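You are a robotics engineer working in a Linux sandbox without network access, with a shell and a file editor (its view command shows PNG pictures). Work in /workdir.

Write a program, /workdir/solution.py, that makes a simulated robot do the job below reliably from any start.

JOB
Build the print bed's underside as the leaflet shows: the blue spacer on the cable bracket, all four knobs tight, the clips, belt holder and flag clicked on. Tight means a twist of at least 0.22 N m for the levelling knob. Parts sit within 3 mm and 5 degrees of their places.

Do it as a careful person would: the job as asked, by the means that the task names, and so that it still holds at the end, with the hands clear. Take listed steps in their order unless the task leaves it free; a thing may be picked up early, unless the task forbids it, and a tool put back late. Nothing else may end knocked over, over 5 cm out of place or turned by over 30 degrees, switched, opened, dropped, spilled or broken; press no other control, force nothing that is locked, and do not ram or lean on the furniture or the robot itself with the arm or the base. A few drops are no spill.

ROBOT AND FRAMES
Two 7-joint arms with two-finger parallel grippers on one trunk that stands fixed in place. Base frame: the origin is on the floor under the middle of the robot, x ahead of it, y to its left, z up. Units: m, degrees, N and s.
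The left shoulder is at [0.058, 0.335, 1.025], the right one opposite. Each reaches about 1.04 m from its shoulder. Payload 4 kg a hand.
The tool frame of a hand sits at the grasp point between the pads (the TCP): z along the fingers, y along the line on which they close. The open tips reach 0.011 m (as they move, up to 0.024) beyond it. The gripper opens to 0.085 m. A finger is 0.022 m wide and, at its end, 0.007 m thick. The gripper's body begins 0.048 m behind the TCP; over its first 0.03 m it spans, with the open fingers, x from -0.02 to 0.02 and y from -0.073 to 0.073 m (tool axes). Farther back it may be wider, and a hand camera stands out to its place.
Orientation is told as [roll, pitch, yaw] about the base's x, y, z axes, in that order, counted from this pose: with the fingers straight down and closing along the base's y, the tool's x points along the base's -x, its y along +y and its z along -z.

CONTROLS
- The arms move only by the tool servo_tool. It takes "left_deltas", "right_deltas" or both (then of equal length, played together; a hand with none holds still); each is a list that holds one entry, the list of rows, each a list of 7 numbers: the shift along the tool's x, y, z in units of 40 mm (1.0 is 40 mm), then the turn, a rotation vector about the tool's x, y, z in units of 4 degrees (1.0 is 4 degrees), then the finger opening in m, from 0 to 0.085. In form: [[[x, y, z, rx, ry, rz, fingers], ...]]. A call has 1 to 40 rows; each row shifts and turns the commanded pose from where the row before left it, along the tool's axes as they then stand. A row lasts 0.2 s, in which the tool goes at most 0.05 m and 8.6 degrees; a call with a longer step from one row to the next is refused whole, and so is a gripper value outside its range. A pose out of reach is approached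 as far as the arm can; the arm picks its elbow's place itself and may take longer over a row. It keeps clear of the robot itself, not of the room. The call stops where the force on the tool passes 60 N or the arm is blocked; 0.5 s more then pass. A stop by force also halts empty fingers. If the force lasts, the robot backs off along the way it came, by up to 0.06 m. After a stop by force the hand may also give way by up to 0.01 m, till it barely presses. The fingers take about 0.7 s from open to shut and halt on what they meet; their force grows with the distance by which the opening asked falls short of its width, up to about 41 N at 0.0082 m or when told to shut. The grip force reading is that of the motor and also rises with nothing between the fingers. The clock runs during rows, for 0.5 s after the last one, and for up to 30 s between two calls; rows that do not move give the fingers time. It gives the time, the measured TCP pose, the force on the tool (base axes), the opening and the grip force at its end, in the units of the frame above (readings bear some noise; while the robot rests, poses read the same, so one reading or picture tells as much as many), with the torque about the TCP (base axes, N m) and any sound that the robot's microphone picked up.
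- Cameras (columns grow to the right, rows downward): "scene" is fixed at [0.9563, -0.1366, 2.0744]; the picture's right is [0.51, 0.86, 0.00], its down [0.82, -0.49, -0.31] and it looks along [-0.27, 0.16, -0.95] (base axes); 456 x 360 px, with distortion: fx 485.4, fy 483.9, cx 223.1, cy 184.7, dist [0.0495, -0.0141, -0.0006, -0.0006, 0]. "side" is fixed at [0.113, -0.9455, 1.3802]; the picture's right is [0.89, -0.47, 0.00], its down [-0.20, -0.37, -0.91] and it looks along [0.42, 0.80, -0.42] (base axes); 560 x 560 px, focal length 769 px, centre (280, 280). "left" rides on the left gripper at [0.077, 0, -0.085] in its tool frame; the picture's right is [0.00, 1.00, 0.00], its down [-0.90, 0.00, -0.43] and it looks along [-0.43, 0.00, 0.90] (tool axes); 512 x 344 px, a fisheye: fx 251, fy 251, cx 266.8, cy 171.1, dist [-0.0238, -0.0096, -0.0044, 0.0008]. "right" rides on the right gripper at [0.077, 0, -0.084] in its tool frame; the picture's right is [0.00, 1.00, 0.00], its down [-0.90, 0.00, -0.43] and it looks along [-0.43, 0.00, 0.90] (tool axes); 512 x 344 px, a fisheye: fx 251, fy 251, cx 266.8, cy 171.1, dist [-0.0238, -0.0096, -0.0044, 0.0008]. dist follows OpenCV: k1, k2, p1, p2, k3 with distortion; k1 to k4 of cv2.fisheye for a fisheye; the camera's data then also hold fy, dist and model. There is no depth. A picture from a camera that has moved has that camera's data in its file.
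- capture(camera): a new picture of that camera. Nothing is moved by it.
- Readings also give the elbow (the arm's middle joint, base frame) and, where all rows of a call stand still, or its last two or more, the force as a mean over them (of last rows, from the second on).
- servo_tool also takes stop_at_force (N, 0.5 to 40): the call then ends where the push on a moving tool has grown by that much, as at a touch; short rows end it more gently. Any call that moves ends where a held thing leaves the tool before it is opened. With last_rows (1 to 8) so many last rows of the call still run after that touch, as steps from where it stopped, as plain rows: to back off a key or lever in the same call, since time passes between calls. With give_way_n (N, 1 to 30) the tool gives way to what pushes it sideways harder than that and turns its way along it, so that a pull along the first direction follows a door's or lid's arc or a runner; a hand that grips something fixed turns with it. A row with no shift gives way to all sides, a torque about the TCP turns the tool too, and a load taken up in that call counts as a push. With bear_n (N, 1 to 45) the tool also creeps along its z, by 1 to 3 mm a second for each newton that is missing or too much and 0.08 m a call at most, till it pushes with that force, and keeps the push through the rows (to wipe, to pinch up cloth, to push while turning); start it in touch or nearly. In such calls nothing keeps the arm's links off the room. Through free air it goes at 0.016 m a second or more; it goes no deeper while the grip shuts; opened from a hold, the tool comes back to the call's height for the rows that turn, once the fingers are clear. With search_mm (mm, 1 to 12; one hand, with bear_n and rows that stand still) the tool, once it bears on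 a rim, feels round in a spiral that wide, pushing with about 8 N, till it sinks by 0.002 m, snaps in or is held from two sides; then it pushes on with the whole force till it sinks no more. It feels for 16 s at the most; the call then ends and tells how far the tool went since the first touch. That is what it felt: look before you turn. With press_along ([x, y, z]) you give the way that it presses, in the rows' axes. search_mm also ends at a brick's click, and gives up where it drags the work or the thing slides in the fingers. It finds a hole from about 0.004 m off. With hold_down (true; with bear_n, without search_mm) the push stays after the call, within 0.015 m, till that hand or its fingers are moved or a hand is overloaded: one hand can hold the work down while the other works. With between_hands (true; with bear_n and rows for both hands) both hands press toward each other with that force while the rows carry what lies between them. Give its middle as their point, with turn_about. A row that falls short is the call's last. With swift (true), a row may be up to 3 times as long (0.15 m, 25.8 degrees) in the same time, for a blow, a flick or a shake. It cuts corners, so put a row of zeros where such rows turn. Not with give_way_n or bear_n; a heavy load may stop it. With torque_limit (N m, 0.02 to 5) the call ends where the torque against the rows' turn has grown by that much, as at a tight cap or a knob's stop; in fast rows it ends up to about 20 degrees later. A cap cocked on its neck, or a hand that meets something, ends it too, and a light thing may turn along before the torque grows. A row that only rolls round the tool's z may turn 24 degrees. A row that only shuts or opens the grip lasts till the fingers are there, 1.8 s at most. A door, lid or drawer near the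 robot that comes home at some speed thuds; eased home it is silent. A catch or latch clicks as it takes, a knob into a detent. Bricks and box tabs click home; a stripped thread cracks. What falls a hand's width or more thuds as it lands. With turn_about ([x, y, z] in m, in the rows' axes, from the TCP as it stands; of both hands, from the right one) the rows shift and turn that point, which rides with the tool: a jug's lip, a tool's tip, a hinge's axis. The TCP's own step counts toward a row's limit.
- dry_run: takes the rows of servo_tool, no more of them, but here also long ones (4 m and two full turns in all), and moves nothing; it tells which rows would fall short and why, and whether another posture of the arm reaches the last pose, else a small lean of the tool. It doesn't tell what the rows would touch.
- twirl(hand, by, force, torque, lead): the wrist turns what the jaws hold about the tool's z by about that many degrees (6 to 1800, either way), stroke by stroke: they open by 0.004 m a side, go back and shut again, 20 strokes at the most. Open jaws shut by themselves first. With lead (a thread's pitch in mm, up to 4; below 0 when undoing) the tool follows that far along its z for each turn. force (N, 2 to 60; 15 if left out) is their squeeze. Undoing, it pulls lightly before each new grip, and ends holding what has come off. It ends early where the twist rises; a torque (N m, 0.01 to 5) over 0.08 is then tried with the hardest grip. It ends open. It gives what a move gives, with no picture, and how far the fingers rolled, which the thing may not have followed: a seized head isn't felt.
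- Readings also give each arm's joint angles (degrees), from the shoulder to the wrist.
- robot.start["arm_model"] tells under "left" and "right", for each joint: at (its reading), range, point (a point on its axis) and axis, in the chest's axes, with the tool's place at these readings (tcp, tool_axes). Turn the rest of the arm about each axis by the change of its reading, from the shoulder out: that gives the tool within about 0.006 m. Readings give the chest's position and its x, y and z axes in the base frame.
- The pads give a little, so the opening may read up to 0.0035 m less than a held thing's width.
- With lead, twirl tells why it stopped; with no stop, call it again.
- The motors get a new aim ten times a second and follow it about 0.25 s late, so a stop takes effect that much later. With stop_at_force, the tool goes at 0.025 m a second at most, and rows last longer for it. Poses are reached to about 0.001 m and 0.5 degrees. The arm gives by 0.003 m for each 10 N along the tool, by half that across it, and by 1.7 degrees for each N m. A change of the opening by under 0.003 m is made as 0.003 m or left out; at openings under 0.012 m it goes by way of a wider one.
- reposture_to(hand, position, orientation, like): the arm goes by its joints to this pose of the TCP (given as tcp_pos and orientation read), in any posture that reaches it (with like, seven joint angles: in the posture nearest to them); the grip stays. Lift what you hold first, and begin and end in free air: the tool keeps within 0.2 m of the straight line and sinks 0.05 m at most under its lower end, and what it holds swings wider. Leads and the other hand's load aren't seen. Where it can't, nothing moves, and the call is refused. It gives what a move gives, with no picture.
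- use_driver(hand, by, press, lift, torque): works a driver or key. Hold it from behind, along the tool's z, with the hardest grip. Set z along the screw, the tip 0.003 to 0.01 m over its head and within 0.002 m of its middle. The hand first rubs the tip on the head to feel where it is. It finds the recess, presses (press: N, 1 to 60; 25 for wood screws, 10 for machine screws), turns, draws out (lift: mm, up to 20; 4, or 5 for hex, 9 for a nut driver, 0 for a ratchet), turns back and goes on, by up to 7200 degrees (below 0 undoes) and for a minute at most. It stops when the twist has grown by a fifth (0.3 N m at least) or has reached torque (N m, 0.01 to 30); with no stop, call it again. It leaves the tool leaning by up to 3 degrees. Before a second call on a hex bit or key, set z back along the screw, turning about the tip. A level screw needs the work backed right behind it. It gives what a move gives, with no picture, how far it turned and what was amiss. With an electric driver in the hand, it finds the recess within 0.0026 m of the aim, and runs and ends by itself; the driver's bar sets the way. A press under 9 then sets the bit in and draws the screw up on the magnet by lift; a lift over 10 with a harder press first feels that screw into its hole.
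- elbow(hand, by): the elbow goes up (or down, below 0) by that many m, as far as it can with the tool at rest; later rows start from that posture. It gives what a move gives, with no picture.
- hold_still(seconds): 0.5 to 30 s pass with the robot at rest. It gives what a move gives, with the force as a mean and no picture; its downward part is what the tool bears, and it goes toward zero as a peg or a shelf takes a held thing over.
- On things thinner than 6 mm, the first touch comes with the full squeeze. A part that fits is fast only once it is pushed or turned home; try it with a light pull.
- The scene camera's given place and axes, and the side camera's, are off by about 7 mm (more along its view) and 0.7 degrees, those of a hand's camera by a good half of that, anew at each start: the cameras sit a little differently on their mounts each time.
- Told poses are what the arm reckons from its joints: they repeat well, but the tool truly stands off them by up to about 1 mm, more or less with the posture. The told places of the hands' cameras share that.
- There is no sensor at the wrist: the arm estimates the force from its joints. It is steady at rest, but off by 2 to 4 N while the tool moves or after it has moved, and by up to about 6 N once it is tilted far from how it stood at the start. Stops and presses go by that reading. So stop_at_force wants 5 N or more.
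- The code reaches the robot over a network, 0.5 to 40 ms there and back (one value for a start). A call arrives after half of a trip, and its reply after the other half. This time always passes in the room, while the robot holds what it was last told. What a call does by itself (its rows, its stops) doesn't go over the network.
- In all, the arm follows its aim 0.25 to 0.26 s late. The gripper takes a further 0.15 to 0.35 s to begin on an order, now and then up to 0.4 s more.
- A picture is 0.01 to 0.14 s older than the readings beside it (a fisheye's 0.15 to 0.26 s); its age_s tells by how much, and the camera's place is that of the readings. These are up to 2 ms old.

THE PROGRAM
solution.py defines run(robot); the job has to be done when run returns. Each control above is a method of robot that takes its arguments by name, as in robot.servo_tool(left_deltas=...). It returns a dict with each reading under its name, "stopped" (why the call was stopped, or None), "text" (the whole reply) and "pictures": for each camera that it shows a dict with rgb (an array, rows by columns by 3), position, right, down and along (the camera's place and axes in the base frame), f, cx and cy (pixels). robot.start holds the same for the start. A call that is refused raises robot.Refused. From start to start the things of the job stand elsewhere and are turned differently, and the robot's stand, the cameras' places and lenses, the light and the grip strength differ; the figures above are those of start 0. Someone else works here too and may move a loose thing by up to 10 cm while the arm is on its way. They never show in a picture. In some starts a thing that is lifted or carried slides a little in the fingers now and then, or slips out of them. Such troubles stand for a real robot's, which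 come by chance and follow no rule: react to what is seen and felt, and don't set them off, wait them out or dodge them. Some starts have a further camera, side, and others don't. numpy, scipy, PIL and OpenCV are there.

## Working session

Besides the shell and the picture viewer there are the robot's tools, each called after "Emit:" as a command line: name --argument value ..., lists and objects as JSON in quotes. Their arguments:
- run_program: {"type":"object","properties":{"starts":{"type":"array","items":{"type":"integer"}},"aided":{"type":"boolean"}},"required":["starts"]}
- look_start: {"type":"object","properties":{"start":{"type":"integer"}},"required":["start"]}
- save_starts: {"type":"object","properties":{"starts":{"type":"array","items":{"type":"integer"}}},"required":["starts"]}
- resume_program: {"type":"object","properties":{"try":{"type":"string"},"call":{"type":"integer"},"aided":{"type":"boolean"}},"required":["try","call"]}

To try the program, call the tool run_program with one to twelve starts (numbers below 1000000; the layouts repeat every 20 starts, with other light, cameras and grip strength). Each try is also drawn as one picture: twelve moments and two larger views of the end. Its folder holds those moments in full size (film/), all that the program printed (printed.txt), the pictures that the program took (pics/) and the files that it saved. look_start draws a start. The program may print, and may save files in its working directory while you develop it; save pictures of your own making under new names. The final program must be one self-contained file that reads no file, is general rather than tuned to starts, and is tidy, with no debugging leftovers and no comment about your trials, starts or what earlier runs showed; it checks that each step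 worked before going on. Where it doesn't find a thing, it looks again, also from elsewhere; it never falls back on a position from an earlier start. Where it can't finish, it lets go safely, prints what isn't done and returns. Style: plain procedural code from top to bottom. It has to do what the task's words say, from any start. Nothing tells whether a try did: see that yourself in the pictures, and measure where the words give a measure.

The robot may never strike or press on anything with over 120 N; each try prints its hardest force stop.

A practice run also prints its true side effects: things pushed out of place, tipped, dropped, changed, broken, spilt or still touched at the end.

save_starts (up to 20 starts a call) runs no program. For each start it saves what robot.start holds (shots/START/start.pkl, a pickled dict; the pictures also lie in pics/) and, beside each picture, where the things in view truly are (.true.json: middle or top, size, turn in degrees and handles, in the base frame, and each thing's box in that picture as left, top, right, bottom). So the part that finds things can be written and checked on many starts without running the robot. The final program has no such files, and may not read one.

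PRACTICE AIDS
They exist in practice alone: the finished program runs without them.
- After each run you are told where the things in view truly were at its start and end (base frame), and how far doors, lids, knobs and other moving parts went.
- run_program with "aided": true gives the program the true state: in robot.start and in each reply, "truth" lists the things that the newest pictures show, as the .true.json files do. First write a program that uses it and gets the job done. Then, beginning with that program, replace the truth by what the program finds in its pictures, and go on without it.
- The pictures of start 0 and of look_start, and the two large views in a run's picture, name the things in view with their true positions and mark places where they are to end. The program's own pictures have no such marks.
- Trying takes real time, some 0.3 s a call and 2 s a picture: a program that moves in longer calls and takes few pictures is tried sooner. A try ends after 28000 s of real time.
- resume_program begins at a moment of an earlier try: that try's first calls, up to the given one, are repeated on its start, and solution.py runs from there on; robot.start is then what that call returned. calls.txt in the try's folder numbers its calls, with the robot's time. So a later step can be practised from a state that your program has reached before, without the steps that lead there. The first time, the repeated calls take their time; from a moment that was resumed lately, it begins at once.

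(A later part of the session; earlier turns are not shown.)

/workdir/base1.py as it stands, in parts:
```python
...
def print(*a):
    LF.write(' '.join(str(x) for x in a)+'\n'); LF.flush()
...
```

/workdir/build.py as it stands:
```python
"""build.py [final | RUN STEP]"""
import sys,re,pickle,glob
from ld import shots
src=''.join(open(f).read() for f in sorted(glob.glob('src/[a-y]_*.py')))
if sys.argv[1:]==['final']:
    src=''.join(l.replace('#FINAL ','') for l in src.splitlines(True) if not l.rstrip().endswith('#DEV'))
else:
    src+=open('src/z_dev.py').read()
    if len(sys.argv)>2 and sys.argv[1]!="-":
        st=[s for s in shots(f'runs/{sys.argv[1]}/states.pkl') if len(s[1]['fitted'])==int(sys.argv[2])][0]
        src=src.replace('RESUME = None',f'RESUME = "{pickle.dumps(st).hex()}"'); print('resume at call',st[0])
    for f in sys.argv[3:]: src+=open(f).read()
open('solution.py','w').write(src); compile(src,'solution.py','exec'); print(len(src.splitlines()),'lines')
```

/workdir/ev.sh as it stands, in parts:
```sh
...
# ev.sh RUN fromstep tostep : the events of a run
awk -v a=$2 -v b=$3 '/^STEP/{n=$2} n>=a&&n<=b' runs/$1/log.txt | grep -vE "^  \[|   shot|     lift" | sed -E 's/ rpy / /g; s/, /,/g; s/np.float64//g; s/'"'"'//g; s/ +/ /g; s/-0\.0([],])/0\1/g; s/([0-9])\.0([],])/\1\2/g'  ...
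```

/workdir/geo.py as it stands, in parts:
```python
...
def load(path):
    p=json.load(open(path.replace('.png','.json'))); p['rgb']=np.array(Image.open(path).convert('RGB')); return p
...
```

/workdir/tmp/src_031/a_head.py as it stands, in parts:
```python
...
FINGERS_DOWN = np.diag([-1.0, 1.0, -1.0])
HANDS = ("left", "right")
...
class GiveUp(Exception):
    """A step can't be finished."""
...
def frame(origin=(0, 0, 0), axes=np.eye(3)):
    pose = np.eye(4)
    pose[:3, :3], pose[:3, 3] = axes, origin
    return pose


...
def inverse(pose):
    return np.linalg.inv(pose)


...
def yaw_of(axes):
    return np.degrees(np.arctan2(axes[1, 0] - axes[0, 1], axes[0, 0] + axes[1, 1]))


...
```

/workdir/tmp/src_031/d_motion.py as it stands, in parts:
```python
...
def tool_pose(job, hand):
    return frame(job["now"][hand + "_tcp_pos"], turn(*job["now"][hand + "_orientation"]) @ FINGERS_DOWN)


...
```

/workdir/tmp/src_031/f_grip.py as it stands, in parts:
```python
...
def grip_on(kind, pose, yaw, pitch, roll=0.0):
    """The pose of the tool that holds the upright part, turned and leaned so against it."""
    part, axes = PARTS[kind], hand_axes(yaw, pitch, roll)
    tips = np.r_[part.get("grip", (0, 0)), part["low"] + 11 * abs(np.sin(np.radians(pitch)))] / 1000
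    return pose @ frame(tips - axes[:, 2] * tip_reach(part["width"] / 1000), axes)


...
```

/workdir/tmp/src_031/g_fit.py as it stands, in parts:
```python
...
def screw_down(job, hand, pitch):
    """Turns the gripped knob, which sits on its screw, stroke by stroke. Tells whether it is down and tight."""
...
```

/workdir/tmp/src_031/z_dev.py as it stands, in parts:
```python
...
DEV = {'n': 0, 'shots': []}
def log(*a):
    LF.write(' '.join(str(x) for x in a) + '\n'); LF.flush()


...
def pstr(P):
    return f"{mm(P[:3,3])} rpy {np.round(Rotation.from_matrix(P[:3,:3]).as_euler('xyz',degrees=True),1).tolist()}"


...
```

```bash
cd /workdir && cat > t44.py <<'E'
import re,glob,numpy as np
# per knob: free-running Tz (end of plain strokes), Tz with open fingers, and the step readings at the end
for f in sorted(glob.glob('runs/030*/log.txt')):
    t=open(f).read()
    for part in t.split('STEP ')[1:]:
        if ' knob ' not in part[:12]: continue
        L=[(l, float(re.search(r'Tz (\S+)',l)[1]), float(re.search(r' g (\S+)',l)[1])) for l in part.split('tight after')[0].splitlines() if l.startswith('  [')]
        free=[z for l,z,g in L if 'torque_limit' in l and 'STOP' not in l]
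        i=max(k for k,(l,z,g) in enumerate(L) if 'torque_limit' in l)
        opn=[z for l,z,g in L if 42<g<46]
        print(f[14:17],part[:1],L[i][0].split()[2],'free %.2f+-%.2f'%(np.mean(free),np.std(free)),'open %.2f'%np.mean(opn),'S' if 'STOP' in L[i][0] else '-',[z for l,z,g in L[i:]])
E
python t44.py | sed 's/, / /g; s/0\././g'
```

```text
100 6 l free .06+-.06 open .02 S [-.23 .65 .46 .74 .03]
100 7 l free .11+-.08 open .06 S [.0 .76 .72 .09]
100 8 r free .03+-.06 open .06 S [-.24 .59 .5 .59 -.02]
100 9 r free .11+-.18 open .04 S [-.08 .6 .76 .06]
101 6 l free -.06+-.08 open -.05 S [-.61 .64 .57 .57 -.04]
101 7 l free -.05+-.06 open -.07 S [-.21 .71 .59 .47 .05]
101 8 r free -.04+-.09 open -.04 S [-.2 .72 .69 -.17]
101 9 r free .04+-.16 open -.06 S [-.43 .49 .81 .17]
102 6 l free .08+-.08 open .03 S [-.15 .48 .32 .58 .51 .79 .09]
102 7 l free .14+-.09 open .00 S [-.51 .77 .83 .01]
102 8 r free -.00+-.08 open -.05 S [-.24 .46 .66 -.03]
102 9 r free -.01+-.05 open -.02 S [-.12 .4 .58 .48 .56 -.01]
103 6 l free -.01+-.09 open -.04 S [-.26 .54 .69 -.01]
103 7 l free .02+-.08 open .01 S [-.33 .75 .5 .64 -.11]
103 8 r free -.07+-.05 open -.08 S [-.52 .37 .7 .64 -.04]
103 9 r free -.05+-.13 open -.08 S [-.36 .36 .41 .81 -.05]
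104 6 l free -.07+-.08 open -.09 S [-.62 .63 .72 -.11]
104 7 l free -.13+-.11 open -.09 S [-.23 .69 .48 .63 -.28]
104 8 r free -.04+-.13 open -.05 S [-.21 .43 .64 .75 .07]
104 9 r free -.07+-.06 open -.08 S [-.19 .72 .5 .53 -.14]
105 6 l free -.02+-.08 open -.02 S [-.25 .55 .52 .5 -.07]
105 7 l free .01+-.13 open -.00 S [-.28 .95 .04]
105 8 l free .04+-.06 open .02 S [-.38 .48 .49 .67 -.01]
105 9 r free -.02+-.09 open -.05 S [-.52 .52 .65 -.24]
106 6 l free -.01+-.07 open -.06 S [-.45 .64 .71 .01]
106 7 l free .02+-.10 open -.06 S [.01 .42 .58 .79 -.02]
106 8 r free .05+-.08 open .09 S [-.33 .39 .32 .43 .89 .22]
106 9 r free .10+-.10 open .12 S [-.2 .41 .39 .88 .16]
107 6 l free .04+-.08 open .10 S [-.37 .56 .64 .02]
107 7 l free -.10+-.07 open .05 S [-.22 .51 .5 .49 -.04]
107 8 r free -.19+-.09 open -.17 S [-.64 .47 .52 .65 -.18]
107 9 r free -.18+-.08 open -.19 S [-.44 .93 -.12]
108 6 l free .06+-.10 open -.01 S [-.32 .54 .58 .52 -.07]
108 7 l free .05+-.12 open -.00 S [-.39 .58 .62 .79 -.12]
108 8 l free .06+-.08 open .02 S [-.3 .51 .61 .95 .0]
108 9 r free .04+-.15 open -.00 S [-.68 .82 .08]
109 6 l free .01+-.11 open .00 S [-.02 .53 .59 .41 .57 .71 .15]
109 7 l free .04+-.12 open .04 S [.2 .49 .66 .0]
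109 8 l free -.00+-.06 open -.01 S [-.71 .64 .77 .03]
109 9 r free -.00+-.07 open -.07 S [-.2 .49 .69 -.03]
110 6 l free -.03+-.10 open -.11 S [-.32 .54 .65 -.12]
110 7 l free .03+-.06 open -.07 S [-.15 .65 .46 .49 .01]
110 8 r free .07+-.10 open .06 S [-.14 .53 .49 .33 .71 .63 .89 -.04]
110 9 r free .16+-.12 open .10 S [-.18 .48 .48 .37 .79 .02]
111 6 l free .19+-.05 open .14 S [-.34 .52 .69 .12]
111 7 l free .26+-.06 open .17 S [.13 .38 .47 .69 .28]
111 8 r free -.07+-.08 open -.07 S [-.36 .86 -.06]
111 9 r free -.03+-.10 open -.12 S [-.38 .5 .57 .53 -.17]
```

Emit:
save_starts --starts '[116]'

```text
shots/116: start.pkl, pics/000_scene.true.json, pics/000_right.true.json, pics/000_left.true.json, pics/000_side.true.json
```

```bash
cd /workdir && ls shots/116; python - <<'E'
import pickle,numpy as np
s=pickle.load(open('shots/116/start.pkl','rb'))
print({h:np.add(s["arm_model"][h]["point"][1], s["chest position"]).tolist() for h in ('left','right')})
E
cat > t45.py <<'E'
import re,glob,numpy as np
# stops by torque that were not the final one, and how the open-finger reading depends on the end of the stroke
n=0;fs=[];d=[];sd=[]
for f in sorted(glob.glob('runs/030*/log.txt')+glob.glob('runs/020*/log.txt')):
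    for part in open(f).read().split('STEP ')[1:]:
        if ' knob ' not in part[:12] or 'tight after' not in part: continue
        L=[(l, float(re.search(r'Tz (\S+)',l)[1]), float(re.search(r' g (\S+)',l)[1])) for l in part.split('tight after')[0].splitlines() if l.startswith('  [')]
        T=[k for k,(l,z,g) in enumerate(L) if 'torque_limit' in l]; n+=len(T)
        b=np.median([z for l,z,g in L[T[0]:] if 42<g<46])
        for k in T[:-1]:
            if 'STOP' in L[k][0]:
                j=k+1
                while L[j][2]<40: j+=1
                fs.append((f[5:8]+f[14:17],T.index(k),len(T),[round(z-b,2) for l,z,g in L[k+1:j]][:9]))
        e=[L[k+1][1] for k in T[:-1] if L[k+1][2]>42]; s=[L[k+2][1] for k in T[:-1] if L[k+2][2]>42]
        d.append(np.mean(e)-np.mean(s)); sd.append(np.std(e+s))
print(n,'strokes',len(fs),'early stops; end-start',np.round([np.mean(d),np.std(d)],2),'sd',np.round([np.mean(sd),np.max(sd)],2))
for x in fs[:25]: print(x)
E
python t45.py | sed 's/np.float64//g; s/[()]//g; s/, / /g; s/0\././g'
```

```text
pics
start.pkl
{'left': [0.058300000000000005, 0.3353, 1.0247], 'right': [0.058100000000000006, -0.33480000000000004, 1.0247]}
1633 strokes 167 early stops; end-start [.   .08] sd [.08 .19]
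'02010/' 14 17 [.22 -.06 .6 .69]
'02010/' 15 17 [.6 .69]
'02010/' 2 22 [-.04 -.09]
'02010/' 20 22 [.44 -.11 .58 .79 .81]
'02010/' 15 17 [.26 -.69 .66 .9]
'02010/' 9 12 [.33 .23]
'02011/' 0 18 [.06 .13]
'02011/' 2 18 [.15 .13]
'02011/' 16 18 [.22]
'02011/' 20 23 []
'02011/' 21 23 [.41 .13 -.2 .77]
'02011/' 5 17 [-.05 .15]
'02011/' 7 17 []
'02011/' 15 17 [-.04]
'02012/' 9 12 [.28 -.36 .61]
'02012/' 10 12 [.61]
'02013/' 0 17 [.1 .05]
'02013/' 11 17 []
'02013/' 8 26 [.05 .1]
'02013/' 19 26 [.07 -.01]
'02013/' 22 26 [.18 .28]
'02013/' 24 26 [.47 .47 .34 .15 -.25 .51 .79]
'02015/' 13 18 []
'02015/' 15 18 [.37 .09 -.29 .38 .47 .42 .36 -.29 .7]
'02015/' 16 18 [.38 .47 .42 .36 -.29 .7 .86]
```

```bash
cd /workdir && cat > o4.py <<'E'


def run(robot):
    """from a moment at which the left hand has just shut on the first knob"""
    start, hand = robot.start, "left"
    job = {"robot": robot, "now": start, "heard": "", "turned": 1400.0, "working": hand, "held": None, "last seen": None,
           "bed": frame((0.69, 0.075, 0.7487)), "fitted": [], "loose": [], "in place": True, "width": 0.035,
           "opening": {"left": 0.0, "right": 0.085},
           "shoulder": {'left': np.array([0.0583, 0.3353, 1.0247]), 'right': np.array([0.0581, -0.3348, 1.0247])}}
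    job["aim"] = {h: tool_pose(job, h) for h in HANDS}
    tool = job["aim"][hand]
    yaw, pitch = yaw_of(tool[:3, :3] @ FINGERS_DOWN), 4 * round(start["left_orientation"][1] / 4)
    knob = frame((tool @ inverse(grip_on("knob", np.eye(4), yaw, pitch)))[:3, 3])
    job["held"] = ("knob", inverse(tool) @ knob)
    log('probe', yaw, pitch, pstr(knob))
    real = call

    def limited(*a, **k):
        if DEV['n'] > 75:
            raise GiveUp('enough')
        return real(*a, **k)
    globals()['call'] = limited
    try:
        print(screw_down(job, hand, pitch))
    except (GiveUp, Setback) as e:
        print(e)
E
python build.py - - o4.py
```

```text
1953 lines
```

Emit:
resume_program --try "031_start116" --call 174

```text
start 116: the program ran to its end; ended at 428 s after 30 calls; force stops 0; side effects: none; picture: runs/033_start116/film.png
truly, at the start (base frame, m): cable bracket middle [0.827, 0.209, 0.758], turned -180.0 degrees; short bed spacer middle [0.777, 0.225, 0.756], turned -90.0 degrees; long bed spacer middle [0.73, 0.225, 0.758], turned -90.0 degrees; long bed spacer middle [0.683, 0.225, 0.758], turned -90.0 degrees; long bed spacer middle [0.636, 0.225, 0.758], turned -90.0 degrees; bed carriage middle [0.715, 0.363, 0.767], turned -90.0 degrees; linear bearing middle [0.769, -0.213, 0.76], turned -90.0 degrees; linear bearing middle [0.769, -0.273, 0.76], turned -90.0 degrees; linear bearing middle [0.701, -0.273, 0.76], turned -90.0 degrees; levelling knob middle [0.771, -0.073, 0.757], turned -90.0 degrees; levelling knob middle [0.771, -0.143, 0.757], turned -90.0 degrees; levelling knob middle [0.701, -0.073, 0.757], turned -90.0 degrees; levelling knob middle [0.701, -0.143, 0.757], turned -90.0 degrees; bearing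 clip middle [0.637, -0.202, 0.762], turned -90.0 degrees; bearing clip middle [0.637, -0.272, 0.762], turned -90.0 degrees; bearing clip middle [0.701, -0.212, 0.762], turned -90.0 degrees
truly, at the end (base frame, m): cable bracket middle [0.782, 0.149, 0.758], turned -91.0 degrees; short bed spacer middle [0.765, 0.149, 0.764], turned -95.0 degrees; long bed spacer middle [0.615, 0.15, 0.762], turned -94.0 degrees; long bed spacer middle [0.763, -0.001, 0.762], turned -107.0 degrees; long bed spacer middle [0.613, 0.0, 0.762], turned -101.0 degrees; bed carriage middle [0.69, 0.074, 0.777], turned -91.0 degrees; linear bearing middle [0.769, -0.213, 0.76], turned -90.0 degrees; linear bearing middle [0.769, -0.273, 0.76], turned -90.0 degrees; linear bearing middle [0.701, -0.273, 0.76], turned -90.0 degrees; levelling knob middle [0.771, -0.073, 0.757], turned -90.0 degrees; levelling knob middle [0.771, -0.143, 0.757], turned -90.0 degrees; levelling knob middle [0.765, 0.149, 0.783], turned -118.0 degrees; levelling knob middle [0.701, -0.143, 0.757], turned -90.0 degrees; bearing clip middle [0.637, -0.203, 0.762], turned -90.0 degrees; bearing clip middle [0.637, -0.273, 0.762], turned -90.0 degrees; bearing clip middle [0.701, -0.212, 0.762], turned -90.0 degrees
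True
```

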